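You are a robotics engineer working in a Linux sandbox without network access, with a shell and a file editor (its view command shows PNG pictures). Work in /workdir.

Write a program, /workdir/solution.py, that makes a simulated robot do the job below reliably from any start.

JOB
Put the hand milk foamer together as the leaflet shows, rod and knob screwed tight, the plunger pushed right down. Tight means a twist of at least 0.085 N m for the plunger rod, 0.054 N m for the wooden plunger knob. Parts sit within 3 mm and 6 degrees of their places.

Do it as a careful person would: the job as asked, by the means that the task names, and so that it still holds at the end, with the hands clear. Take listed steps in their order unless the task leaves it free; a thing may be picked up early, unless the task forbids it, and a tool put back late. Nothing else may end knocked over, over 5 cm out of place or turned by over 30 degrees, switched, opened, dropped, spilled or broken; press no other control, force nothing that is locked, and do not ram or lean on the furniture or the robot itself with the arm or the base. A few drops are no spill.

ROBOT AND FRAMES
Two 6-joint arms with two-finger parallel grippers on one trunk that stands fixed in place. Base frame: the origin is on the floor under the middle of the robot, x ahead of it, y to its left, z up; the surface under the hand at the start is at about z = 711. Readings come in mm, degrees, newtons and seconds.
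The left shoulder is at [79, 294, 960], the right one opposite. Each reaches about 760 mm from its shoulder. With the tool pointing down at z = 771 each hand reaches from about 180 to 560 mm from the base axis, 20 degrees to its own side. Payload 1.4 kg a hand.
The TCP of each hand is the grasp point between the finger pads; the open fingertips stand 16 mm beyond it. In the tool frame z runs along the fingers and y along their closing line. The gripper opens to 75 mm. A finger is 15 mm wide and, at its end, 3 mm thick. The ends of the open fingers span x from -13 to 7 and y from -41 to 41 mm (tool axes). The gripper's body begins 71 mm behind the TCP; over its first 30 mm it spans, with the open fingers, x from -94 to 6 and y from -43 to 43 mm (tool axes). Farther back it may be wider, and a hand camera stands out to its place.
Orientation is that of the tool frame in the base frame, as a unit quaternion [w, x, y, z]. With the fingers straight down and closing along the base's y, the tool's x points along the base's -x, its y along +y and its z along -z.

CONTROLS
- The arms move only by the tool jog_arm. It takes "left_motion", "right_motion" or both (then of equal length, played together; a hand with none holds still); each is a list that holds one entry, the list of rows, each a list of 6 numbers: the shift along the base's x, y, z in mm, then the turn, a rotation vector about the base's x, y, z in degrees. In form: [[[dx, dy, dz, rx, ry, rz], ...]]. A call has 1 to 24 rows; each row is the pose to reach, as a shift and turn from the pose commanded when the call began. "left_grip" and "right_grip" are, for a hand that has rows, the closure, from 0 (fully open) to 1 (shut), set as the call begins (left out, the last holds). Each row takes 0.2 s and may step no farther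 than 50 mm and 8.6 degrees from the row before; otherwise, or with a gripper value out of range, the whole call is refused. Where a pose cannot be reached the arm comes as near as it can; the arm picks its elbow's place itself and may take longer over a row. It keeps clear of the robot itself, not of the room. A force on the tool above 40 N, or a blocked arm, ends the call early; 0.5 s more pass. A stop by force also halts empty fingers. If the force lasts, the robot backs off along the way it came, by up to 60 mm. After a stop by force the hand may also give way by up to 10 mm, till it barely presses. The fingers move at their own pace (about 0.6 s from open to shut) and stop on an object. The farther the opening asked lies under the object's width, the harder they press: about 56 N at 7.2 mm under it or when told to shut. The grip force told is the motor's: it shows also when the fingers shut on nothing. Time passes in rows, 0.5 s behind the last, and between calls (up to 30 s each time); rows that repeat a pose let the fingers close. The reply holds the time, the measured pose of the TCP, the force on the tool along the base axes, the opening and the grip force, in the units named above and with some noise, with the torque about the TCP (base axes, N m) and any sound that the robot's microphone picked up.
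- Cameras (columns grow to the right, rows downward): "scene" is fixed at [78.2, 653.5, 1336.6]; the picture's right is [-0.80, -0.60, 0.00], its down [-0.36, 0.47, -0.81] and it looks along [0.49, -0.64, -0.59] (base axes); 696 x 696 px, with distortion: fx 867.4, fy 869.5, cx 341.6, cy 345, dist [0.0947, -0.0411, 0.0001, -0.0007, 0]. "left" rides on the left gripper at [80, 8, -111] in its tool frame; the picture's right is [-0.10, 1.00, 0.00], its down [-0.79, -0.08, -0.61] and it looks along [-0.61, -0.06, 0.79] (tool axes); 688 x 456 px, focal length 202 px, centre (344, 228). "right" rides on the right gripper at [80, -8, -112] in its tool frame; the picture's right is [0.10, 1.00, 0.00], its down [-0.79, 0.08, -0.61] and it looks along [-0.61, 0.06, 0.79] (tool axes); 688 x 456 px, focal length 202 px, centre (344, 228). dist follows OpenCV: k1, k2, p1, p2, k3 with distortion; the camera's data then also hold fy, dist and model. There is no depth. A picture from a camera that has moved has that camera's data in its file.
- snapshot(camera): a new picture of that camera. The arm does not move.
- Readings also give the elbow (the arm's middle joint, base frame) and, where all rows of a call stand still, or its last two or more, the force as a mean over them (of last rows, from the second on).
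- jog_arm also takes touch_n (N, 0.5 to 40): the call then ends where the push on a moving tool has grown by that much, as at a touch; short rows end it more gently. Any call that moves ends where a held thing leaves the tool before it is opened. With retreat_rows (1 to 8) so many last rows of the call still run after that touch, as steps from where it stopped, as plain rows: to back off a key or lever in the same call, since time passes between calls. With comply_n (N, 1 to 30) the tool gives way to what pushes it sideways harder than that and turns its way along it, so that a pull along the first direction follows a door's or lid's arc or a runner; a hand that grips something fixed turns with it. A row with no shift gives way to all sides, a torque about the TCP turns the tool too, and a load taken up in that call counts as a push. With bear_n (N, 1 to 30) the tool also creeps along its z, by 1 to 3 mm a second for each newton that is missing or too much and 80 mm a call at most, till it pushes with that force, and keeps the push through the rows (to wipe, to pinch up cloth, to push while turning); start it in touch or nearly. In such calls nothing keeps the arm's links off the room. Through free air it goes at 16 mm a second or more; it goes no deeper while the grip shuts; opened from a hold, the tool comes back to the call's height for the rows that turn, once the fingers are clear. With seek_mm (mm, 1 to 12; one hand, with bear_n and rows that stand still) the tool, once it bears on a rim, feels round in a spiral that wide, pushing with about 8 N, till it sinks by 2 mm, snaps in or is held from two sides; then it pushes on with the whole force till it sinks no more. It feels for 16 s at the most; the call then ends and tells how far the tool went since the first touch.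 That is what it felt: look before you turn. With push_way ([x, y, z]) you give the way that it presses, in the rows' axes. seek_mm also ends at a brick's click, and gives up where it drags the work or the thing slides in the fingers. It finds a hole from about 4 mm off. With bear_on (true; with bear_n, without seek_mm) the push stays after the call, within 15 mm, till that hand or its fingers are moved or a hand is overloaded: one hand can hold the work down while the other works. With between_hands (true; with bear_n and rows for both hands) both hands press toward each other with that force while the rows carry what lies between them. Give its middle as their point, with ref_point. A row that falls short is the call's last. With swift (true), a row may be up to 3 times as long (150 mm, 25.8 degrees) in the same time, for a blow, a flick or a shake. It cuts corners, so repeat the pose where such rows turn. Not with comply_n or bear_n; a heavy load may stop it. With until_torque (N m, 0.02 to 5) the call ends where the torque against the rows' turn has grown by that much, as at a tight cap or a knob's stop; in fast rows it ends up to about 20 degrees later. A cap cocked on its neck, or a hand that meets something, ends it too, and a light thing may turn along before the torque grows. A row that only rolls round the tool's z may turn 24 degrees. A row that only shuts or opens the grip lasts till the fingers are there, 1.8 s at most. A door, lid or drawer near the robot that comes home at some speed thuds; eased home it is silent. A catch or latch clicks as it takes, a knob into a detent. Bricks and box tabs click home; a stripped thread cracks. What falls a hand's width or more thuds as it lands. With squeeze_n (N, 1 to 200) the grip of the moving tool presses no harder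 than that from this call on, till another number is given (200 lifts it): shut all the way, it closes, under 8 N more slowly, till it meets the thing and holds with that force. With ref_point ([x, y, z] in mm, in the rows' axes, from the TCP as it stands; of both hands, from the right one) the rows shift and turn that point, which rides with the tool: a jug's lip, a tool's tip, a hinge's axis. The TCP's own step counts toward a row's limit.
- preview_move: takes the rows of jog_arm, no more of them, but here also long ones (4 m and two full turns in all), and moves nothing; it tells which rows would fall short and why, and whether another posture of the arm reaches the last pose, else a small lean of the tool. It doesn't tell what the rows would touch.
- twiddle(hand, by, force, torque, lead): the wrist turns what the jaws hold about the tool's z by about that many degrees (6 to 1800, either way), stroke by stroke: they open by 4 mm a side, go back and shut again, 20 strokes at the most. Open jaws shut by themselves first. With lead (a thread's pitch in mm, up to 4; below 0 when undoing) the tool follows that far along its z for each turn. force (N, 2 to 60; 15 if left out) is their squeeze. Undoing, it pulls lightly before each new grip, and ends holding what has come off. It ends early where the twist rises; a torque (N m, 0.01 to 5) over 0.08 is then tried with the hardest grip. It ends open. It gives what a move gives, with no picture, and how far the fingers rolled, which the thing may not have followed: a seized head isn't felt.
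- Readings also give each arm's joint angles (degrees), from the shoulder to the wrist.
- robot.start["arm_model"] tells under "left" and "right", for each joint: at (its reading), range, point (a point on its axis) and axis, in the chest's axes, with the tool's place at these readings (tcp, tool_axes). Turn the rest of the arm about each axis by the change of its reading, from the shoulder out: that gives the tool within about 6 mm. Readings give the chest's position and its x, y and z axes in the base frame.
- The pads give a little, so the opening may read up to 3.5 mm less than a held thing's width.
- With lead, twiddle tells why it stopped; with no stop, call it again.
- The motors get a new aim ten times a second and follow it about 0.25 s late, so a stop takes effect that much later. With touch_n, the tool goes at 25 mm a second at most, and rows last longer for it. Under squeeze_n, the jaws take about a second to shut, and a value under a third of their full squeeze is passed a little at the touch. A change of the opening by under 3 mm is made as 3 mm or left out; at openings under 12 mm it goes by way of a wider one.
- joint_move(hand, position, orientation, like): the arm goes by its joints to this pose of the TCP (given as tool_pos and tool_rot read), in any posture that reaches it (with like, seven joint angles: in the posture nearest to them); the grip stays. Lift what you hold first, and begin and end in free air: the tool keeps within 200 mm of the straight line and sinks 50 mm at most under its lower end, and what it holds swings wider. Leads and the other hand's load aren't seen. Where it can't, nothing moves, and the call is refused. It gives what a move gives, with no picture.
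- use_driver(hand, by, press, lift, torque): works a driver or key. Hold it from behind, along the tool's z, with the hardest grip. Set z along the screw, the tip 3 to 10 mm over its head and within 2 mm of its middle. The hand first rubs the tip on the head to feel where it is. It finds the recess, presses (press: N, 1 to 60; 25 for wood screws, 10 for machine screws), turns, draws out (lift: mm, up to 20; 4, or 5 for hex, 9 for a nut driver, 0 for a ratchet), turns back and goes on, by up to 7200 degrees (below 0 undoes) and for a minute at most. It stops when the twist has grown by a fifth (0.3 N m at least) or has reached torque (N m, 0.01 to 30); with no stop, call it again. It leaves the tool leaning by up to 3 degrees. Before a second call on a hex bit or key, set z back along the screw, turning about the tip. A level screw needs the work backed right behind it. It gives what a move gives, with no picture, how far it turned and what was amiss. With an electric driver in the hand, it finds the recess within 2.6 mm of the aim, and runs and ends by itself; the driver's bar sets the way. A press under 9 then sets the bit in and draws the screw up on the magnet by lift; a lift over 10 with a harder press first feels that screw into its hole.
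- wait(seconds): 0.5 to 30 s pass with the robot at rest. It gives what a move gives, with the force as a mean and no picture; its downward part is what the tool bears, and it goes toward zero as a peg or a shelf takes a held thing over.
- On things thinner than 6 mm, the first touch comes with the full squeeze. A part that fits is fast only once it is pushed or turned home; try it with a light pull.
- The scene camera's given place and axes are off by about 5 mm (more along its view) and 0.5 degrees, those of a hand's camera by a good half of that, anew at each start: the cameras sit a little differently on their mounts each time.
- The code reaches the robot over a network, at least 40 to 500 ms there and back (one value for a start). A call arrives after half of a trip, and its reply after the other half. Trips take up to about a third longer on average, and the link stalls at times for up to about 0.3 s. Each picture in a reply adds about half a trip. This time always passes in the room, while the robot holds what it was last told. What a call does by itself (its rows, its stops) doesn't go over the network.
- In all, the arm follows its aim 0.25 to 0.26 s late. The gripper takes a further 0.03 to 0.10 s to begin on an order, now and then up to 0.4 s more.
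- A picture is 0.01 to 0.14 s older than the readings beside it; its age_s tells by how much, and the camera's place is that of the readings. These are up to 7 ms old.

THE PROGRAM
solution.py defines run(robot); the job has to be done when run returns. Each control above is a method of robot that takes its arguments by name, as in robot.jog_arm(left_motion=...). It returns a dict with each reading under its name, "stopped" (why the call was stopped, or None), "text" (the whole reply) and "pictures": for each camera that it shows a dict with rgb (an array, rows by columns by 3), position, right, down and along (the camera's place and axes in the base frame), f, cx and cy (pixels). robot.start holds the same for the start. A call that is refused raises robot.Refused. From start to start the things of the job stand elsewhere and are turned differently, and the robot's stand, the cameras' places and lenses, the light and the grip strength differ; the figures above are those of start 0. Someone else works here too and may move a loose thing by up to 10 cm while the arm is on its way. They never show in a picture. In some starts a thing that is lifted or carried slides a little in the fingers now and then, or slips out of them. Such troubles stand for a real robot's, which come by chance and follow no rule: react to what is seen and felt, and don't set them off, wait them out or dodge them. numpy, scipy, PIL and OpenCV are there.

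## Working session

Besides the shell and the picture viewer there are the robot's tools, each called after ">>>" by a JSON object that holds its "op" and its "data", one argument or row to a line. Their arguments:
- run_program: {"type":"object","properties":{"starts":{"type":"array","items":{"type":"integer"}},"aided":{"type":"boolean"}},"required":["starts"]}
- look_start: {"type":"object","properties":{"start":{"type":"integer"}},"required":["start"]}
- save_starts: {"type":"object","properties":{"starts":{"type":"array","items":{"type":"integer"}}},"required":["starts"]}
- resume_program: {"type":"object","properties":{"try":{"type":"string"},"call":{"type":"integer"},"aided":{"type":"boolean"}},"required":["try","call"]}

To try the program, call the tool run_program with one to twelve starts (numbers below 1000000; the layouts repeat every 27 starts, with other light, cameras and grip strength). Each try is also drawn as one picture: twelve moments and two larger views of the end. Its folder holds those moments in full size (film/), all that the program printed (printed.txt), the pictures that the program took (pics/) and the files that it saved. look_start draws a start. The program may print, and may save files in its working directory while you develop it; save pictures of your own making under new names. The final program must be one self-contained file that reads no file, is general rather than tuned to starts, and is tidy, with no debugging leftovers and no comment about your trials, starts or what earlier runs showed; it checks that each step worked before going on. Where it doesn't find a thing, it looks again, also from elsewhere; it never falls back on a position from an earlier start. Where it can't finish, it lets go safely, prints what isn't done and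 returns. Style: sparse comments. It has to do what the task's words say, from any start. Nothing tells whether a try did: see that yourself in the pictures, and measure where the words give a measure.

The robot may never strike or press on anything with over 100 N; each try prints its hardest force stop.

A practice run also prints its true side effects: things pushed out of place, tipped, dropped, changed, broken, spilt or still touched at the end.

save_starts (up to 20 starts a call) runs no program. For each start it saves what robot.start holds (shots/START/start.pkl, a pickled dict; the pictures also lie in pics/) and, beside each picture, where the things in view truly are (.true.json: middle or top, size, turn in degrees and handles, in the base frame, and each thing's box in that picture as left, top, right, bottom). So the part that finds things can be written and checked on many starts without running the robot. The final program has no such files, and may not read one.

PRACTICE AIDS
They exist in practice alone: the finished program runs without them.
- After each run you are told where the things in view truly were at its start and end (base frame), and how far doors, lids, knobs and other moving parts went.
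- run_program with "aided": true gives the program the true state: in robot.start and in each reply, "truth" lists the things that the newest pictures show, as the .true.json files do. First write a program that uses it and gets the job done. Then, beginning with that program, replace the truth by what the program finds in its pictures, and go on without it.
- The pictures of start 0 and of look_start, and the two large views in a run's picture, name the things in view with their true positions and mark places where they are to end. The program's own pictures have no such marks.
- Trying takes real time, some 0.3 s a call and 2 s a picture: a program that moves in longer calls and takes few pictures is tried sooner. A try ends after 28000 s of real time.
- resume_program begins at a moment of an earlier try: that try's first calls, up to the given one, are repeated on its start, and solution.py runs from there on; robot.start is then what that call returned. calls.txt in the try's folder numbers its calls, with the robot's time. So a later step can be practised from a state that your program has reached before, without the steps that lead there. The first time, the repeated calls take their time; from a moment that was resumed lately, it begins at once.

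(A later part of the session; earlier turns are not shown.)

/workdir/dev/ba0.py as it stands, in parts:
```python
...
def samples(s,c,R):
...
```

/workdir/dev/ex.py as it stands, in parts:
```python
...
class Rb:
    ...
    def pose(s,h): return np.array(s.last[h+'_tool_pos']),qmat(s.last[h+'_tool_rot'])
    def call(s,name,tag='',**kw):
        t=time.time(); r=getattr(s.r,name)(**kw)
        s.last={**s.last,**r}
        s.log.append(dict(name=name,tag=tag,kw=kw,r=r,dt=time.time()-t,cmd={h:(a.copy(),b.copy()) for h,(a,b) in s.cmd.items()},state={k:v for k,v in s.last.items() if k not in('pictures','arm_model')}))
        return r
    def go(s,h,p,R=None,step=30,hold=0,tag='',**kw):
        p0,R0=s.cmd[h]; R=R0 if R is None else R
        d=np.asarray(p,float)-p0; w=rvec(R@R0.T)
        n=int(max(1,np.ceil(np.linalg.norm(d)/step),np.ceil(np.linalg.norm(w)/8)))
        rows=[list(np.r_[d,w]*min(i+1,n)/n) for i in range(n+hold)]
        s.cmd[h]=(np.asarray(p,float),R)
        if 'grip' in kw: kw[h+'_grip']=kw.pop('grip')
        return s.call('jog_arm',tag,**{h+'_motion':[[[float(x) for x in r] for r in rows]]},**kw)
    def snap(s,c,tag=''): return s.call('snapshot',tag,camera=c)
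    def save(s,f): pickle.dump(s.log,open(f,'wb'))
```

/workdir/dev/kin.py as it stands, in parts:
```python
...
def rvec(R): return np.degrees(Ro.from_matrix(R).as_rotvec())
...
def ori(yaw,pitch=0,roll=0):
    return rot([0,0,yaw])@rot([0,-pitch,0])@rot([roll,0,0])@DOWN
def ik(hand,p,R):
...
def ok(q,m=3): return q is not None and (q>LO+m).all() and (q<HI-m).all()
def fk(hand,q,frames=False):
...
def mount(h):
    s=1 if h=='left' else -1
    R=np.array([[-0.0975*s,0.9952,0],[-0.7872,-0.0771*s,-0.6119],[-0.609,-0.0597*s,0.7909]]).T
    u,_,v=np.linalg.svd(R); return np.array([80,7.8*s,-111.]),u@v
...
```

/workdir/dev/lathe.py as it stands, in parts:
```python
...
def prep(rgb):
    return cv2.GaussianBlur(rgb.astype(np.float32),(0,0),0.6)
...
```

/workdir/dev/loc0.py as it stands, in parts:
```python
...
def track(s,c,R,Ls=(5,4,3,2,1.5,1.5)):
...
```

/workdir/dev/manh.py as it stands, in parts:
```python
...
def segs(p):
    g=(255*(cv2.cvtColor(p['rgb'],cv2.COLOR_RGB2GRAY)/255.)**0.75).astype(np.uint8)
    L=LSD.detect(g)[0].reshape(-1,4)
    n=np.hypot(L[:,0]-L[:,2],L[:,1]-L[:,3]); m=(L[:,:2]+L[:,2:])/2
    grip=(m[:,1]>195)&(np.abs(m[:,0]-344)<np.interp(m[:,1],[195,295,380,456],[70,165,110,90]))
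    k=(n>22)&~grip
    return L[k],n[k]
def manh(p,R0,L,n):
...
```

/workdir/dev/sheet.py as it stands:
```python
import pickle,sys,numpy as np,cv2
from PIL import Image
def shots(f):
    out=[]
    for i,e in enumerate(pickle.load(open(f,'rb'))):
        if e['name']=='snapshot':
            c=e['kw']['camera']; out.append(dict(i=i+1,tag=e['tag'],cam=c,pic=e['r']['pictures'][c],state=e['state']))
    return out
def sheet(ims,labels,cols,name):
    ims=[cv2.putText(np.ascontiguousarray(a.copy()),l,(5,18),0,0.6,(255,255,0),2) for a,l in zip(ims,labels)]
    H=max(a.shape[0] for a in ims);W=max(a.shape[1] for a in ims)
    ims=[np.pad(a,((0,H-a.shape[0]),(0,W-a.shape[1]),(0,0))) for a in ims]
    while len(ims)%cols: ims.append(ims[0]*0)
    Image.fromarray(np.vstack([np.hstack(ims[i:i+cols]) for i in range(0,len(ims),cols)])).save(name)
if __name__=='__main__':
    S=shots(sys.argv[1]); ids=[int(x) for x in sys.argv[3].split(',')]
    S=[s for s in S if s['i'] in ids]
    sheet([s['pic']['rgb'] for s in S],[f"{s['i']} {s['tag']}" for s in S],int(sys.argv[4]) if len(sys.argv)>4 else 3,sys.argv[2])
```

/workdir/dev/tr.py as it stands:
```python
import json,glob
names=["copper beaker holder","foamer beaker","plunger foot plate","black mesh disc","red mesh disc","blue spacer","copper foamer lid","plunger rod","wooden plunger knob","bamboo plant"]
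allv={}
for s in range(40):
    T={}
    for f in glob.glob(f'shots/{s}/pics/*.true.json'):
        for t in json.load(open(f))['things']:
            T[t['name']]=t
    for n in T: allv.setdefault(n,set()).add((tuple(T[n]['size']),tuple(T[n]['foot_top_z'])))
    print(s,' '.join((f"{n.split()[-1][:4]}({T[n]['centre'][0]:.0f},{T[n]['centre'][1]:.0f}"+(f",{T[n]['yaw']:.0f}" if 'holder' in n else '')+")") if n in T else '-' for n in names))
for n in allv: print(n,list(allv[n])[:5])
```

```bash
cd /workdir; python3 dev/loc0.py runs/006_start0/log.pkl
```

```text
a cmd 0.00 read -0.26 true -0.26 | e [ 0.3  0.9  0.9 -1.1 -0.1 -0.4] [0. 0. 0.] [0. 0. 0.]
j0 0.4 cmd 0.40 read -0.06 true -0.02 | e [ 0.5  0.8  0.6 -0.8  0.1 -0.2] [-0.01  0.16 -0.08] [ 0.07 -0.06  0.01]
j0 0.8 cmd 0.80 read 0.54 true 0.48 | e [ 0.3  0.8  0.1 -0.1  0.  -0.2] [-0.08  0.38 -0.39] [ 0.03 -0.08  0.04]
j0 1.2 cmd 1.20 read 0.84 true 0.86 | e [ 0.4  0.8  0.  -0.1  0.1 -0.2] [ 0.22  0.43 -0.  ] [ 0.12 -0.12 -0.01]
j0 1.6 cmd 1.60 read 1.34 true 1.26 | e [ 0.3  0.8  0.  -0.1  0.  -0.2] [ 0.32  0.51 -0.24] [ 0.08 -0.12 -0.03]
j0 1.2 cmd 1.20 read 1.14 true 1.26 | e [ 0.1  0.8 -0.1  0.   0.1 -0.2] [-0.17 -0.25 -0.28] [ 0.07 -0.17 -0.1 ]
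j0 0.8 cmd 0.80 read 0.94 true 1.28 | e [-0.1  0.7 -0.2  0.1  0.1 -0.1] [-0.75 -1.51  0.3 ] [ 0.17 -0.1  -0.29]
j0 0.4 cmd 0.40 read 0.74 true 1.09 | e [-0.3  0.7 -0.2  0.2  0.  -0.1] [-0.9  -1.46 -0.22] [ 0.03 -0.14 -0.35]
j0 0 cmd 0.00 read 0.14 true 0.45 | e [-0.1  0.7 -0.2  0.2  0.1  0. ] [-0.89 -1.46 -0.4 ] [ 0.01 -0.06 -0.34]
j0 -0.4 cmd -0.40 read -0.06 true 0.32 | e [-0.3  0.7 -0.3  0.2  0.1  0. ] [-0.96 -1.83 -0.33] [ 0.01 -0.04 -0.37]
j0 -0.8 cmd -0.80 read -0.36 true -0.02 | e [-0.4  0.7 -0.4  0.2  0.  -0.1] [-1.26 -1.95 -0.31] [-0.02 -0.04 -0.36]
j0 -1.2 cmd -1.20 read -0.86 true -0.45 | e [-0.3  0.7 -0.4  0.2  0.   0. ] [-1.22 -2.26 -0.05] [-0.03  0.03 -0.31]
j0 -1.6 cmd -1.60 read -1.46 true -1.04 | e [-0.1  0.7 -0.4  0.1  0.2  0. ] [-1.36 -2.33 -0.15] [-0.04 -0.02 -0.33]
j0 -0.8 cmd -0.80 read -1.06 true -0.96 | e [ 0.3  0.7 -0.2  0.   0.1 -0.1] [ 0.42 -0.46 -0.12] [-0.05  0.11 -0.38]
j0 0 cmd 0.00 read -0.26 true -0.19 | e [ 0.3  0.7 -0.2  0.   0.1 -0.1] [-0.18  0.35 -0.41] [-0.05 -0.05 -0.04]
j1 0.4 cmd 0.60 read -0.27 true -0.42 | e [ 0.2  0.9 -0.2  0.   0.1 -0.1] [-0.1   0.11 -0.12] [-0.04 -0.07 -0.07]
j1 0.8 cmd 1.20 read 0.23 true 0.01 | e [ 0.2  1.  -0.2  0.   0.1 -0.1] [-0.3  -0.14  0.28] [-0.03 -0.1  -0.14]
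j1 1.2 cmd 1.80 read 0.63 true 0.42 | e [ 0.2  1.2 -0.3  0.2  0.1 -0.1] [-0.21 -0.38  0.45] [-0.04 -0.09 -0.12]
j1 1.6 cmd 2.40 read 1.43 true 1.21 | e [ 0.2  1.  -0.3  0.2  0.1 -0.1] [0.34 0.02 0.51] [-0.09 -0.1  -0.17]
j1 1.2 cmd 1.80 read 1.43 true 1.23 | e [ 0.2  0.4 -0.3  0.   0.  -0.1] [ 0.27 -0.05  0.18] [-0.11 -0.06 -0.19]
j1 0.8 cmd 1.20 read 1.33 true 1.28 | e [ 0.2 -0.1 -0.2  0.   0.1  0. ] [ 0.15 -0.08  0.1 ] [-0.03  0.02 -0.17]
j1 0.4 cmd 0.60 read 1.33 true 1.26 | e [ 0.3 -0.7  0.  -0.1  0.1  0. ] [-0.02 -0.22 -0.3 ] [ 0.02  0.04 -0.23]
j1 0 cmd -0.00 read 1.03 true 1.00 | e [ 0.2 -1.   0.2 -0.1  0.1  0. ] [-0.14 -0.42 -0.56] [ 0.   -0.02 -0.21]
j1 -0.4 cmd -0.60 read 0.43 true 0.36 | e [ 0.2 -1.   0.2 -0.1  0.1  0. ] [ 0.19  0.01 -0.68] [-0.05 -0.01 -0.13]
j1 -0.8 cmd -1.20 read -0.17 true -0.15 | e [ 0.2 -1.   0.2  0.1  0.1  0. ] [-0.37  0.18 -1.  ] [ 0.07  0.07 -0.1 ]
j1 -1.2 cmd -1.80 read -0.77 true -0.62 | e [ 0.2 -1.   0.1 -0.1  0.   0. ] [-0.28  0.09 -1.05] [ 0.06  0.12 -0.05]
j1 -1.6 cmd -2.40 read -1.27 true -1.18 | e [ 0.2 -1.1  0.2 -0.2  0.2  0. ] [-0.25 -0.07 -1.27] [ 0.1   0.01 -0.08]
j1 -0.8 cmd -1.20 read -1.17 true -1.15 | e [ 0.2 -0.   0.1  0.   0.1  0. ] [-0.14 -0.14 -0.57] [ 0.05 -0.   -0.04]
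j1 0 cmd -0.00 read -0.77 true -0.89 | e [0.2 0.8 0.1 0.1 0.1 0. ] [-0.21 -0.03  0.11] [ 0.04 -0.04 -0.06]
j2 0.4 cmd 0.60 read 0.29 true 0.38 | e [0.1 0.8 0.3 0.1 0.1 0. ] [-0.06  0.22  0.09] [-0.03 -0.07 -0.08]
j2 0.8 cmd 1.20 read 1.09 true 1.20 | e [0.2 0.8 0.1 0.1 0.1 0. ] [-0.06 -0.02  0.43] [-0.   -0.05 -0.13]
j2 1.2 cmd 1.80 read 1.39 true 1.52 | e [0.1 0.7 0.4 0.1 0.1 0. ] [0.25 0.15 0.34] [-0.06 -0.05 -0.13]
j2 1.6 cmd 2.40 read 2.29 true 2.44 | e [0.1 0.6 0.1 0.1 0.1 0. ] [ 0.35 -0.06  0.92] [-0.09 -0.01 -0.18]
j2 1.2 cmd 1.80 read 2.39 true 2.48 | e [ 0.1  0.6 -0.6  0.1  0.1  0. ] [ 0.45 -0.26  0.78] [-0.11 -0.03 -0.19]
j2 0.8 cmd 1.20 read 1.39 true 1.39 | e [ 0.2  0.5 -0.2 -0.3  0.1  0. ] [-0.14 -0.96  0.51] [ 0.01 -0.01 -0.27]
j2 0.4 cmd 0.60 read 1.29 true 1.48 | e [ 0.1  0.5 -0.7  0.1  0.1  0. ] [ 0.11 -0.19  0.22] [-0.06 -0.01 -0.12]
j2 0 cmd 0.00 read 0.79 true 0.88 | e [ 0.1  0.6 -0.8  0.1  0.1  0. ] [ 0.14  0.02 -0.2 ] [-0.06 -0.02 -0.1 ]
j2 -0.4 cmd -0.60 read -0.01 true 0.11 | e [ 0.1  0.6 -0.6  0.1  0.1  0. ] [ 0.1  -0.08 -0.53] [-0.05 -0.04 -0.06]
j2 -0.8 cmd -1.20 read -0.31 true -0.27 | e [ 0.1  0.6 -0.9  0.1  0.1  0. ] [-0.39 -0.14 -0.36] [-0.    0.01 -0.05]
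j2 -1.2 cmd -1.80 read -1.31 true -1.35 | e [ 0.1  0.6 -0.5  0.   0.1  0. ] [-0.06  0.21 -0.75] [0.02 0.01 0.  ]
j2 -1.6 cmd -2.40 read -1.71 true -1.70 | e [ 0.2  0.6 -0.7  0.   0.1  0. ] [-0.34 -0.09 -1.07] [ 0.08 -0.02  0.02]
j2 -0.8 cmd -1.20 read -1.81 true -1.72 | e [0.2 0.5 0.6 0.  0.1 0. ] [-0.5  -0.16 -0.94] [ 0.06 -0.02 -0.02]
j2 0 cmd 0.00 read -0.81 true -0.74 | e [ 0.1  0.4  0.8 -0.1  0.1  0. ] [-0.2  -0.03 -0.27] [ 0.01 -0.03 -0.06]
j3 0.4 cmd 0.40 read 0.18 true 0.13 | e [0.1 0.4 0.1 0.2 0.1 0. ] [ 0.18 -0.01 -0.22] [-0.01 -0.   -0.1 ]
j3 0.8 cmd 0.80 read 0.48 true 0.41 | e [0.2 0.4 0.1 0.3 0.1 0. ] [ 0.03 -0.55  0.13] [-0.03  0.   -0.15]
j3 1.2 cmd 1.20 read 0.68 true 0.54 | e [0.1 0.4 0.1 0.5 0.1 0. ] [ 0.16 -0.47 -0.08] [-0.05 -0.01 -0.17]
j3 1.6 cmd 1.60 read 1.08 true 1.03 | e [0.2 0.4 0.  0.5 0.1 0. ] [-0.16 -0.63  0.25] [-0.06  0.02 -0.18]
j3 1.2 cmd 1.20 read 1.18 true 0.98 | e [0.1 0.4 0.  0.  0.1 0. ] [-0.16 -0.22  0.19] [-0.1  -0.02 -0.17]
j3 0.8 cmd 0.80 read 1.08 true 1.01 | e [ 0.1  0.4  0.  -0.3  0.1  0. ] [ 0.02 -0.17  0.18] [-0.06  0.05 -0.16]
j3 0.4 cmd 0.40 read 0.98 true 0.92 | e [ 0.3  0.4  0.1 -0.6  0.1  0. ] [-0.11 -0.42 -0.03] [-0.06 -0.   -0.16]
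j3 0 cmd 0.00 read 0.38 true 0.21 | e [ 0.1  0.4  0.1 -0.4  0.1  0. ] [ 0.03  0.31 -0.18] [-0.07  0.02 -0.1 ]
j3 -0.4 cmd -0.40 read 0.38 true 0.18 | e [ 0.1  0.4  0.  -0.8  0.1  0. ] [ 0.08  0.24 -0.14] [-0.1  -0.   -0.11]
j3 -0.8 cmd -0.80 read -0.32 true -0.40 | e [ 0.1  0.4  0.1 -0.5  0.1  0. ] [ 0.17  0.29 -0.23] [-0.06  0.04 -0.07]
j3 -1.2 cmd -1.20 read -0.72 true -0.94 | e [ 0.2  0.4  0.1 -0.5  0.2  0. ] [-0.38 -0.43 -0.64] [ 0.01 -0.02 -0.12]
j3 -1.6 cmd -1.60 read -1.62 true -1.82 | e [0.1 0.4 0.  0.  0.1 0. ] [-0.37  0.21 -0.98] [-0.01 -0.02 -0.03]
j3 -0.8 cmd -0.80 read -0.92 true -1.07 | e [ 0.1  0.4 -0.1  0.1  0.1  0. ] [-0.18 -0.19 -0.63] [-0.01 -0.02 -0.08]
j3 0 cmd 0.00 read -0.52 true -0.62 | e [ 0.1  0.4 -0.2  0.5  0.1  0. ] [ 0.07 -0.29 -0.45] [-0.02 -0.   -0.13]
j4 0.4 cmd 0.40 read -0.02 true -0.08 | e [ 0.1  0.4 -0.2  0.   0.4  0. ] [-0.06 -0.07 -0.14] [-0.12  0.04 -0.18]
j4 0.8 cmd 0.80 read 0.28 true 0.23 | e [ 0.2  0.4 -0.2  0.   0.5  0. ] [-0.31 -0.69 -0.21] [-0.11  0.08 -0.19]
j4 1.2 cmd 1.20 read 0.58 true 0.51 | e [ 0.2  0.4 -0.2  0.   0.6  0. ] [ 0.02 -0.66 -0.12] [-0.12  0.06 -0.17]
j4 1.6 cmd 1.60 read 1.28 true 1.15 | e [ 0.1  0.3 -0.2  0.   0.3  0. ] [ 0.09 -0.3   0.06] [-0.1   0.13 -0.15]
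j4 1.2 cmd 1.20 read 1.18 true 1.16 | e [ 0.1  0.3 -0.2  0.1  0.   0. ] [ 0.09  0.07 -0.06] [-0.06  0.09 -0.12]
j4 0.8 cmd 0.80 read 0.98 true 1.03 | e [ 0.1  0.3 -0.2  0.1 -0.2  0. ] [-0.06 -0.03  0.06] [-0.02  0.04 -0.14]
j4 0.4 cmd 0.40 read 0.88 true 0.94 | e [ 0.1  0.3 -0.2  0.1 -0.5  0. ] [-0.07 -0.14  0.06] [ 0.01  0.03 -0.16]
j4 0 cmd 0.00 read 0.18 true 0.22 | e [ 0.1  0.3 -0.2  0.1 -0.2  0. ] [ 0.07 -0.14 -0.01] [ 0.01  0.   -0.19]
j4 -0.4 cmd -0.40 read 0.08 true 0.11 | e [ 0.1  0.3 -0.2  0.1 -0.5  0. ] [ 0.26  0.18 -0.07] [-0.01 -0.02 -0.12]
j4 -0.8 cmd -0.80 read -0.52 true -0.45 | e [ 0.2  0.3 -0.2 -0.1 -0.3  0. ] [ 0.22 -0.37  0.15] [-0.04 -0.03 -0.23]
j4 -1.2 cmd -1.20 read -0.92 true -0.85 | e [ 0.3  0.3 -0.2  0.2 -0.3  0.1] [ 0.05 -0.05 -0.33] [ 0.02 -0.06 -0.13]
j4 -1.6 cmd -1.60 read -1.42 true -1.34 | e [ 0.1  0.3 -0.2  0.1 -0.2  0. ] [ 0.09 -0.09 -0.38] [-0.01 -0.11 -0.19]
j4 -0.8 cmd -0.80 read -0.92 true -1.00 | e [ 0.1  0.3 -0.2  0.   0.1  0. ] [-0.22 -0.08 -0.49] [-0.12 -0.04 -0.15]
j4 0 cmd 0.00 read -0.52 true -0.59 | e [ 0.2  0.3 -0.2  0.   0.5  0. ] [-0.19 -0.62 -0.27] [-0.13  0.02 -0.25]
j5 0.4 cmd 0.40 read -0.05 true -0.13 | e [ 0.2  0.3 -0.2  0.   0.5  0.4] [-0.1  -0.6  -0.23] [-0.13  0.04 -0.26]
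j5 0.8 cmd 0.80 read 0.55 true 0.52 | e [ 0.2  0.4 -0.2 -0.3  0.3  0.2] [-0.26 -0.65 -0.29] [-0.12 -0.01 -0.24]
j5 1.2 cmd 1.20 read 0.65 true 0.57 | e [ 0.2  0.3 -0.1 -0.3  0.4  0.5] [-0.43 -0.83 -0.19] [-0.1  -0.03 -0.28]
j5 1.6 cmd 1.60 read 1.35 true 1.22 | e [ 0.1  0.3 -0.1 -0.2  0.3  0.2] [-0.03 -0.33 -0.36] [-0.11  0.01 -0.26]
j5 1.2 cmd 1.20 read 1.25 true 1.23 | e [ 0.1  0.3 -0.1  0.1  0.2 -0.1] [-0.69 -0.52 -0.34] [-0.11  0.02 -0.19]
j5 0.8 cmd 0.80 read 1.05 true 1.06 | e [ 0.1  0.3 -0.2  0.   0.3 -0.3] [-0.28 -0.45 -0.17] [-0.08 -0.04 -0.14]
j5 0.4 cmd 0.40 read 0.85 true 0.86 | e [ 0.1  0.3 -0.1 -0.1  0.  -0.5] [-0.21 -0.18 -0.14] [-0.11 -0.02 -0.1 ]
j5 0 cmd -0.00 read 0.15 true 0.07 | e [-0.   0.3 -0.2  0.   0.1 -0.2] [-0.04 -0.12 -0.13] [-0.14 -0.   -0.16]
j5 -0.4 cmd -0.40 read -0.15 true -0.17 | e [ 0.2  0.3 -0.2  0.2  0.2 -0.3] [-0.3  -0.49 -0.25] [-0.05  0.   -0.17]
j5 -0.8 cmd -0.80 read -0.25 true -0.26 | e [ 0.1  0.3 -0.2  0.1  0.2 -0.6] [ 0.09 -0.01 -0.19] [-0.11  0.01 -0.1 ]
j5 -1.2 cmd -1.20 read -0.85 true -0.92 | e [ 0.1  0.3 -0.2  0.1  0.2 -0.4] [ 0.12 -0.18 -0.27] [-0.09  0.01 -0.14]
j5 -1.6 cmd -1.60 read -1.05 true -1.07 | e [ 0.1  0.3 -0.2  0.   0.2 -0.6] [ 0.13 -0.21 -0.02] [-0.11  0.01 -0.15]
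j5 -0.8 cmd -0.80 read -0.95 true -1.06 | e [ 0.1  0.3 -0.2  0.1  0.2  0.1] [-0.03 -0.13 -0.08] [-0.05  0.02 -0.18]
j5 0 cmd -0.00 read -0.25 true -0.31 | e [-0.   0.3 -0.4  0.3  0.1  0.2] [ 0.22  0.25 -0.27] [-0.1   0.03 -0.17]
```

```bash
cd /workdir
cat > solution.py <<'E'
import sys,os
sys.path.insert(0,'/workdir/dev')
from ex import *
def run(robot):
    b=Rb(robot); L='left'
    b.go(L,[420,260,900],ori(0))
    for yaw,pit,roll in((37,0,0),(-53,0,0),(100,0,0),(37,0,30),(-53,35,0),(37,0,-30)):
        R=ori(yaw,pit,roll); p=[430,280,900]
        if not ok(ik(L,p,R)): print('skip',yaw,pit,roll); continue
        b.go(L,p,R,hold=2); b.snap(L,'g'); b.snap('scene','g')
    b.go(L,[430,280,900],ori(0)); p0=np.array([440,130,800.]);R0=ori(-25,0)
    b.go(L,p0+[0,0,80],R0); b.go(L,p0,R0,hold=2)
    def send(qs,tag):
        pc,Rc=b.cmd[L]; rows=[]
        for q in qs:
            p,R=fk(L,q); rows.append([float(x) for x in np.r_[p-pc,rvec(R@Rc.T)]])
        b.cmd[L]=(p,R); b.call('jog_arm',tag,left_motion=[rows])
        return ik(L,*b.pose(L))
    rng=np.random.default_rng(0); q0=ik(L,p0,R0); D=np.array([.25,.9,.6,.45,.35,.35]); q=q0
    for mode in('dither24','dither12','approach','ramp'):
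        E=[]
        for k in range(10):
            pt=p0+rng.uniform(-2,2,3); qt=ik(L,pt,R0)
            if mode=='dither24': qs=[qt+D*a*(-1)**(i//2) for i,a in enumerate(np.repeat(np.linspace(1.7,.6,11),2))]+[qt]
            if mode=='dither12': qs=[qt+D*a*(-1)**i for i,a in enumerate(np.linspace(1.9,.7,16))]+[qt]
            if mode=='approach': qs=[qt-D-.8]*2+[qt+D]*3+[qt]
            if mode=='ramp': qs=[qt-D-.8]*2+[qt+D-a for a in(.8,.6,.4,.2,0,0)]+[qt]
            q=send(qs,mode); E.append(np.r_[q-qt,b.pose(L)[0]-pt])
        print(mode,'mean',np.mean(E,0).round(2),'sd',np.std(E,0).round(2))
    for j in range(6):
      for mult in(1.0,1.3,1.6,2.0):
        o=[]
        for k in range(3):
            e=np.eye(6)[j]*D*mult*(1 if mult in(1.0,1.6) else -1); q2=send([q+e,q],'pulse'); o.append(round(float((q2-q)[j]),2)); q=q2
        print('pulse',j,mult,o)
    b.save('log.pkl')
E
```

```text
(no output)
```

>>> {"op": "run_program", "data": {
  "starts": [0],
  "aided": true
}}

```text
start 0: the program ran to its end; ended at 235 s after 131 calls; force stops 0; side effects: none; picture: runs/007_start0/film.png
truly, at the start (base frame, mm): copper beaker holder middle [563.0, 164.0, 758.0], turned -8.0 degrees; foamer beaker middle [513.0, 299.0, 768.0], turned 4.0 degrees; plunger foot plate middle [420.0, 278.0, 729.0], turned 51.0 degrees; black mesh disc middle [422.0, 25.0, 735.0], turned -89.0 degrees; blue spacer middle [409.0, 109.0, 716.0], turned -12.0 degrees; red mesh disc middle [423.0, -67.0, 735.0], turned -89.0 degrees; copper foamer lid middle [520.0, 59.0, 724.0], turned -79.0 degrees; plunger rod middle [565.0, -12.0, 783.0], turned -90.0 degrees; wooden plunger knob middle [467.0, -151.0, 723.0], turned -9.0 degrees; disc rest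 middle [423.0, -21.0, 726.0], turned -89.0 degrees; pebble middle [588.0, -160.0, 797.0], turned -70.0 degrees; rod stand middle [565.0, -12.0, 722.0], turned -90.0 degrees; pebble middle [610.0, -168.0, 797.0], turned -75.0 degrees; pebble middle [574.0, -119.0, 798.0], turned -61.0 degrees; bamboo plant middle [630.0, -137.0, 1018.0], turned -80.0 degrees; pebble middle [588.0, -100.0, 797.0], turned -4.0 degrees
truly, at the end (base frame, mm): copper beaker holder middle [563.0, 164.0, 758.0], turned -8.0 degrees; foamer beaker middle [513.0, 299.0, 768.0], turned 4.0 degrees; plunger foot plate middle [420.0, 278.0, 729.0], turned 51.0 degrees; black mesh disc middle [422.0, 25.0, 735.0], turned -89.0 degrees; blue spacer middle [409.0, 109.0, 716.0], turned -12.0 degrees; red mesh disc middle [423.0, -67.0, 735.0], turned -89.0 degrees; copper foamer lid middle [520.0, 59.0, 724.0], turned -79.0 degrees; plunger rod middle [565.0, -12.0, 783.0], turned -90.0 degrees; wooden plunger knob middle [467.0, -151.0, 723.0], turned -9.0 degrees; disc rest middle [423.0, -21.0, 726.0], turned -89.0 degrees; rod stand middle [565.0, -12.0, 722.0], turned -90.0 degrees; pebble middle [588.0, -100.0, 797.0], turned -4.0 degrees; pebble middle [610.0, -93.0, 798.0], turned -12.0 degrees; pebble middle [574.0, -119.0, 798.0], turned -61.0 degrees; leaflet middle [754.0, 138.0, 844.0], turned -90.0 degrees; pebble middle [574.0, -142.0, 798.0], turned 42.0 degrees
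skip 37 0 30
dither24 mean [-0.03  0.02  0.2  -0.01 -0.06 -0.06 -1.03  0.56 -0.8 ] sd [0.05 0.16 0.25 0.16 0.08 0.08 0.94 0.65 1.36]
dither12 mean [-0.05  0.08  0.22 -0.09 -0.02 -0.07 -0.85  0.79 -1.37] sd [0.05 0.16 0.31 0.18 0.05 0.09 1.02 0.45 1.  ]
approach mean [-0.2  -0.21  0.29  0.06 -0.04 -0.05 -0.68  1.8   0.54] sd [0.1  0.17 0.39 0.19 0.11 0.1  1.52 1.01 1.16]
ramp mean [-0.17 -0.11  0.51 -0.04 -0.07 -0.15 -1.77  2.03 -0.98] sd [0.07 0.1  0.25 0.24 0.1  0.11 0.73 0.6  0.82]
pulse 0 1.0 [-0.12, -0.1, 0.05]
pulse 0 1.3 [-0.01, 0.05, 0.01]
pulse 0 1.6 [0.02, -0.01, -0.02]
pulse 0 2.0 [-0.06, 0.0, -0.08]
pulse 1 1.0 [0.01, -0.07, 0.14]
pulse 1 1.3 [0.01, 0.03, -0.04]
pulse 1 1.6 [0.09, 0.01, 0.01]
pulse 1 2.0 [-0.03, -0.26, -0.47]
pulse 2 1.0 [0.45, 0.27, 0.49]
pulse 2 1.3 [-0.41, 0.35, -0.2]
pulse 2 1.6 [0.5, 0.37, 0.38]
pulse 2 2.0 [-0.06, -0.07, -0.34]
pulse 3 1.0 [-0.02, 0.03, 0.02]
pulse 3 1.3 [0.03, -0.12, -0.09]
pulse 3 1.6 [0.01, 0.11, 0.11]
pulse 3 2.0 [0.01, -0.28, -0.55]
pulse 4 1.0 [0.11, 0.02, 0.09]
pulse 4 1.3 [-0.0, 0.0, -0.09]
pulse 4 1.6 [0.2, 0.16, 0.07]
pulse 4 2.0 [-0.25, -0.25, -0.27]
pulse 5 1.0 [0.05, 0.1, 0.0]
pulse 5 1.3 [-0.07, -0.25, -0.12]
pulse 5 1.6 [0.11, 0.2, 0.09]
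pulse 5 2.0 [-0.2, -0.06, -0.23]
```

```bash
cd /workdir; cat > dev/gr0.py <<'E'
import sys; sys.path.insert(0,'dev')
from loc0 import *
from scipy.optimize import least_squares
SS=shots('runs/007_start0/log.pkl')
Rof=lambda p:np.array([p[k] for k in('right','down','along')]).T
out=[]
for a,b in zip(SS[::2],SS[1::2]):
    s=a;p=s['pic']; s['i']=0; R,_,_,_=manh(p,Rof(p),*segs(p)); c=np.array(p['position'],float)
    im=prep(p['rgb']); gx=cv2.Sobel(im,-1,1,0)/8; gy=cv2.Sobel(im,-1,0,1)/8
    for span,st,bl in((24,3,2.),(4,1,1)):
        sm=samples(s,c,R); X=np.vstack([a[2] for a in sm])[::2]; N=np.vstack([a[4] for a in sm])[::2]
        E=np.stack([cv2.GaussianBlur(np.minimum(np.linalg.norm(gx*np.cos(a)+gy*np.sin(a),axis=2),25),(0,0),bl) for a in np.arange(8)*np.pi/8]); E=E-.6*np.roll(E,4,0)
        bb=np.round(np.arctan2(N[:,1],N[:,0])/np.pi*8).astype(int)%8
        g=np.arange(-span,span+.1,st); D=np.stack(np.meshgrid(g,g,g),-1).reshape(-1,3)
        x=((X-c)@R)[None]-(D@R)[:,None]; u=x[...,:2]/x[...,2:]*F+[CX,CY]
        c=c+D[E[bb,np.clip(u[...,1]+.5,0,455).astype(int),np.clip(u[...,0]+.5,0,687).astype(int)].mean(1).argmax()]
    c,R=track(s,c,R,(3,2,1.5)); print(c-p['position'])
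    t,M=mount('left'); Rt=R@M.T; out.append((c-Rt@t,Rt,b['pic'],p))
pickle.dump(out,open('dev/gr0.pkl','wb'))
E
python3 dev/gr0.py
cat > dev/gr1.py <<'E'
import sys; sys.path.insert(0,'dev')
from sheet import *
from kin import *
from scipy.spatial import ConvexHull
out=pickle.load(open('dev/gr0.pkl','rb'))
def box(x,y,z): return [(a,b,c) for a in x for b in y for c in z]
def hulls(w,s=1):
    H=[]
    for k in(1,-1):
        y=w/2
        sec=[(16,-3,3,3),(0,-11,6,8),(-25,-30,7,16),(-50,-62,7,26),(-62,-92,7,30),(-74,-94,7,30)]
        for a,b in zip(sec,sec[1:]):
            H.append(np.array([(x,k*(y+t),z) for z,x0,x1,tt in(a,b) for x in(x0,x1) for t in(0,tt)],float))
    H.append(np.array(box((-84,-4),(-46,46),(-96,-74)),float))
    H.append(np.array([(-44+30*np.cos(a),30*np.sin(a),z) for a in np.arange(8)*np.pi/4 for z in(-96,-200)]))
    t,M=mount('left'); H.append(np.array(box((-13,13),(-13,13),(-28,0)))@M.T+t)
    return H
ims=[]
def draw(im,H,pr):
    for h in H:
        u=pr(h); cv2.polylines(im,[np.int32(cv2.convexHull(np.float32(u))*16)],True,(0,255,0),1,cv2.LINE_AA,4)
for p,R,pic,hp in out:
    im=(255*(pic['rgb']/255.)**.55).astype(np.uint8); Rc=np.array([pic[k] for k in('right','down','along')])
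    K=np.array([[pic['f'],0,pic['cx']],[0,pic['fy'],pic['cy']],[0,0,1]])
    draw(im,hulls(75),lambda h:cv2.projectPoints((h@R.T+p-pic['position'])@Rc.T,np.zeros(3),np.zeros(3),K,pic['dist'])[0][:,0])
    ims.append(im[50:620,50:620])
t,M=mount('left'); im=(255*(hp['rgb']/255.)**.55).astype(np.uint8); im=cv2.resize(im,None,fx=1.6,fy=1.6,interpolation=cv2.INTER_CUBIC)
def pr(h):
    x=(h-t)@M; x=x[x[:,2]>5]; return (x[:,:2]/x[:,2:]*202.4+[344,228])*1.6
draw(im,hulls(75)[:-1],pr); ims.append(im[160:730,270:840])
sheet(ims,['']*6,3,'view/a.png')
E
python3 dev/gr1.py
```

```text
[-3.93 -5.97  8.08]
[13.62  1.49 23.76]
[  8.47 -16.45   1.88]
[-0.22  5.5   5.42]
[-4.49 -7.27  3.95]
```

View /workdir/view/a.png

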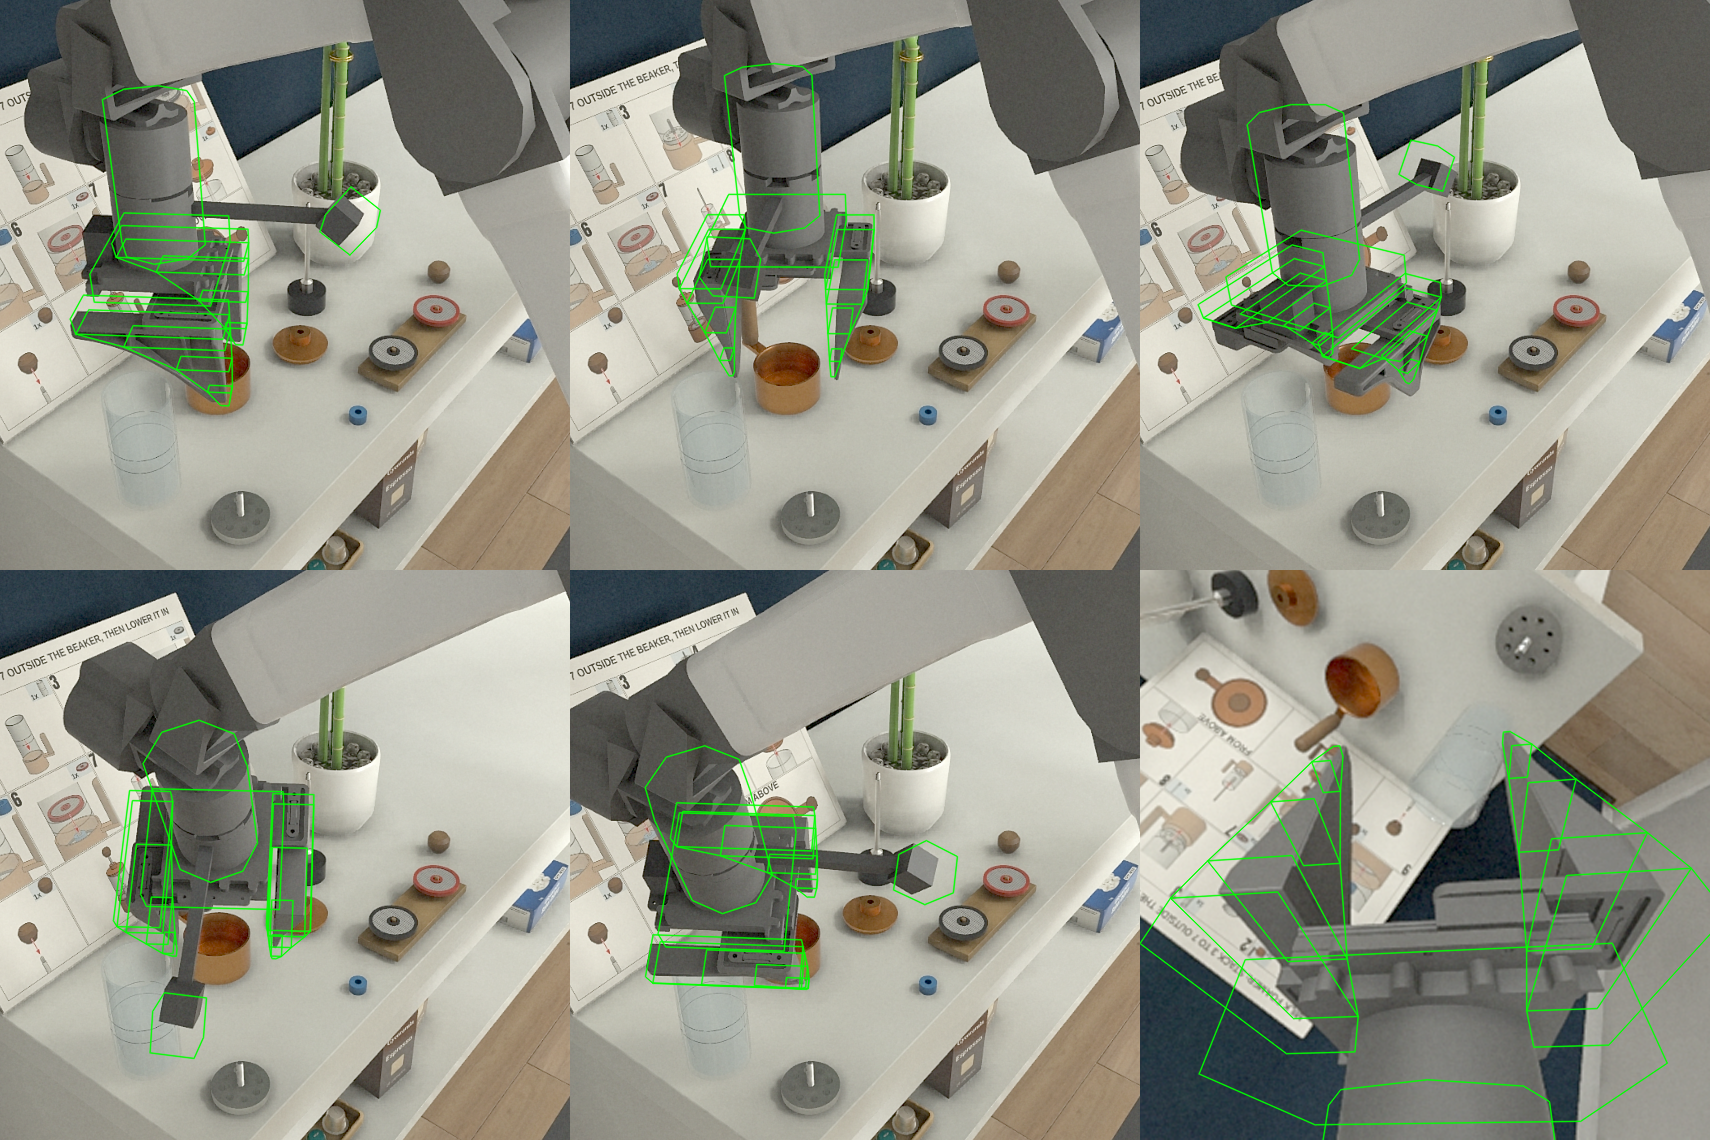

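```bash
cd /workdir; cat > dev/gr2.py <<'E'
import sys; sys.path.insert(0,'dev')
from sheet import *
from kin import *
out=pickle.load(open('dev/gr0.pkl','rb'))
def rect(p,R,pic,y,name):
    xs=np.arange(-120,110,.4);zs=np.arange(-200,30,.4); X,Z=np.meshgrid(xs,zs); h=np.stack([X,0*X+y,Z],-1).reshape(-1,3)
    Rc=np.array([pic[k] for k in('right','down','along')]);K=np.array([[pic['f'],0,pic['cx']],[0,pic['fy'],pic['cy']],[0,0,1]])
    u=cv2.projectPoints((h@R.T+p-pic['position'])@Rc.T,np.zeros(3),np.zeros(3),K,pic['dist'])[0].reshape(*X.shape,2).astype(np.float32)
    im=cv2.remap((255*(pic['rgb']/255.)**.5).astype(np.uint8),u[...,0],u[...,1],cv2.INTER_CUBIC)
    for x in range(-120,110,20): cv2.line(im,(int((x+120)/.4),0),(int((x+120)/.4),600),(0,200,0) if x else (255,0,0),1)
    for z in range(-200,30,20): cv2.line(im,(0,int((z+200)/.4)),(600,int((z+200)/.4)),(0,200,0) if z else (255,0,0),1)
    return im
t,M=mount('left')
ims=[rect(*out[0][:3],40,''),rect(*out[0][:3],0,'')]
im=cv2.resize((255*(out[0][3]['rgb'][180:410,205:505]/255.)**.5).astype(np.uint8),None,fx=2.5,fy=2.5,interpolation=cv2.INTER_CUBIC)
ims.append(im)
sheet(ims,['y=40','y=0',''],3,'view/a.png')
for name,u in dict(tipA=(297,209),tipB=(398,201),cornA=(218,299),cornB=(496,298),inA=(300,320),inB=(412,298),rackA=(266,325),rackB=(457,318),blkB=(358,298),lowA=(254,352),lowB=(459,350)).items():
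    d=M@np.array([(u[0]-344)/202.4,(u[1]-228)/202.4,1]); print(name,[(t+d*(x-80)/d[0]).round(1).tolist() for x in(0,6)])
ims=[]
for s in range(12):
    im=pickle.load(open(f'shots/{s}/start.pkl','rb'))['pictures']['left']['rgb']
    ims.append(cv2.resize(im[185:245,270:430],None,fx=3,fy=3,interpolation=cv2.INTER_CUBIC))
sheet(ims,['']*12,4,'view/b.png')
E
python3 dev/gr2.py
```

```text
tipA [[0.0, -36.5, 21.4], [6.0, -33.1, 11.5]]
tipB [[0.0, 40.4, 20.7], [6.0, 38.0, 10.8]]
cornA [[0.0, -60.7, -55.1], [6.0, -55.6, -59.3]]
cornB [[0.0, 63.2, -62.4], [6.0, 59.1, -66.1]]
inA [[0.0, -18.5, -67.6], [6.0, -16.5, -70.9]]
inB [[0.0, 29.5, -60.3], [6.0, 27.9, -64.1]]
rackA [[0.0, -32.7, -69.0], [6.0, -29.7, -72.2]]
rackB [[0.0, 44.2, -70.0], [6.0, 41.5, -73.1]]
blkB [[0.0, 6.2, -58.8], [6.0, 6.3, -62.7]]
lowA [[0.0, -34.1, -79.2], [6.0, -31.0, -81.6]]
lowB [[0.0, 40.1, -81.3], [6.0, 37.6, -83.6]]
```

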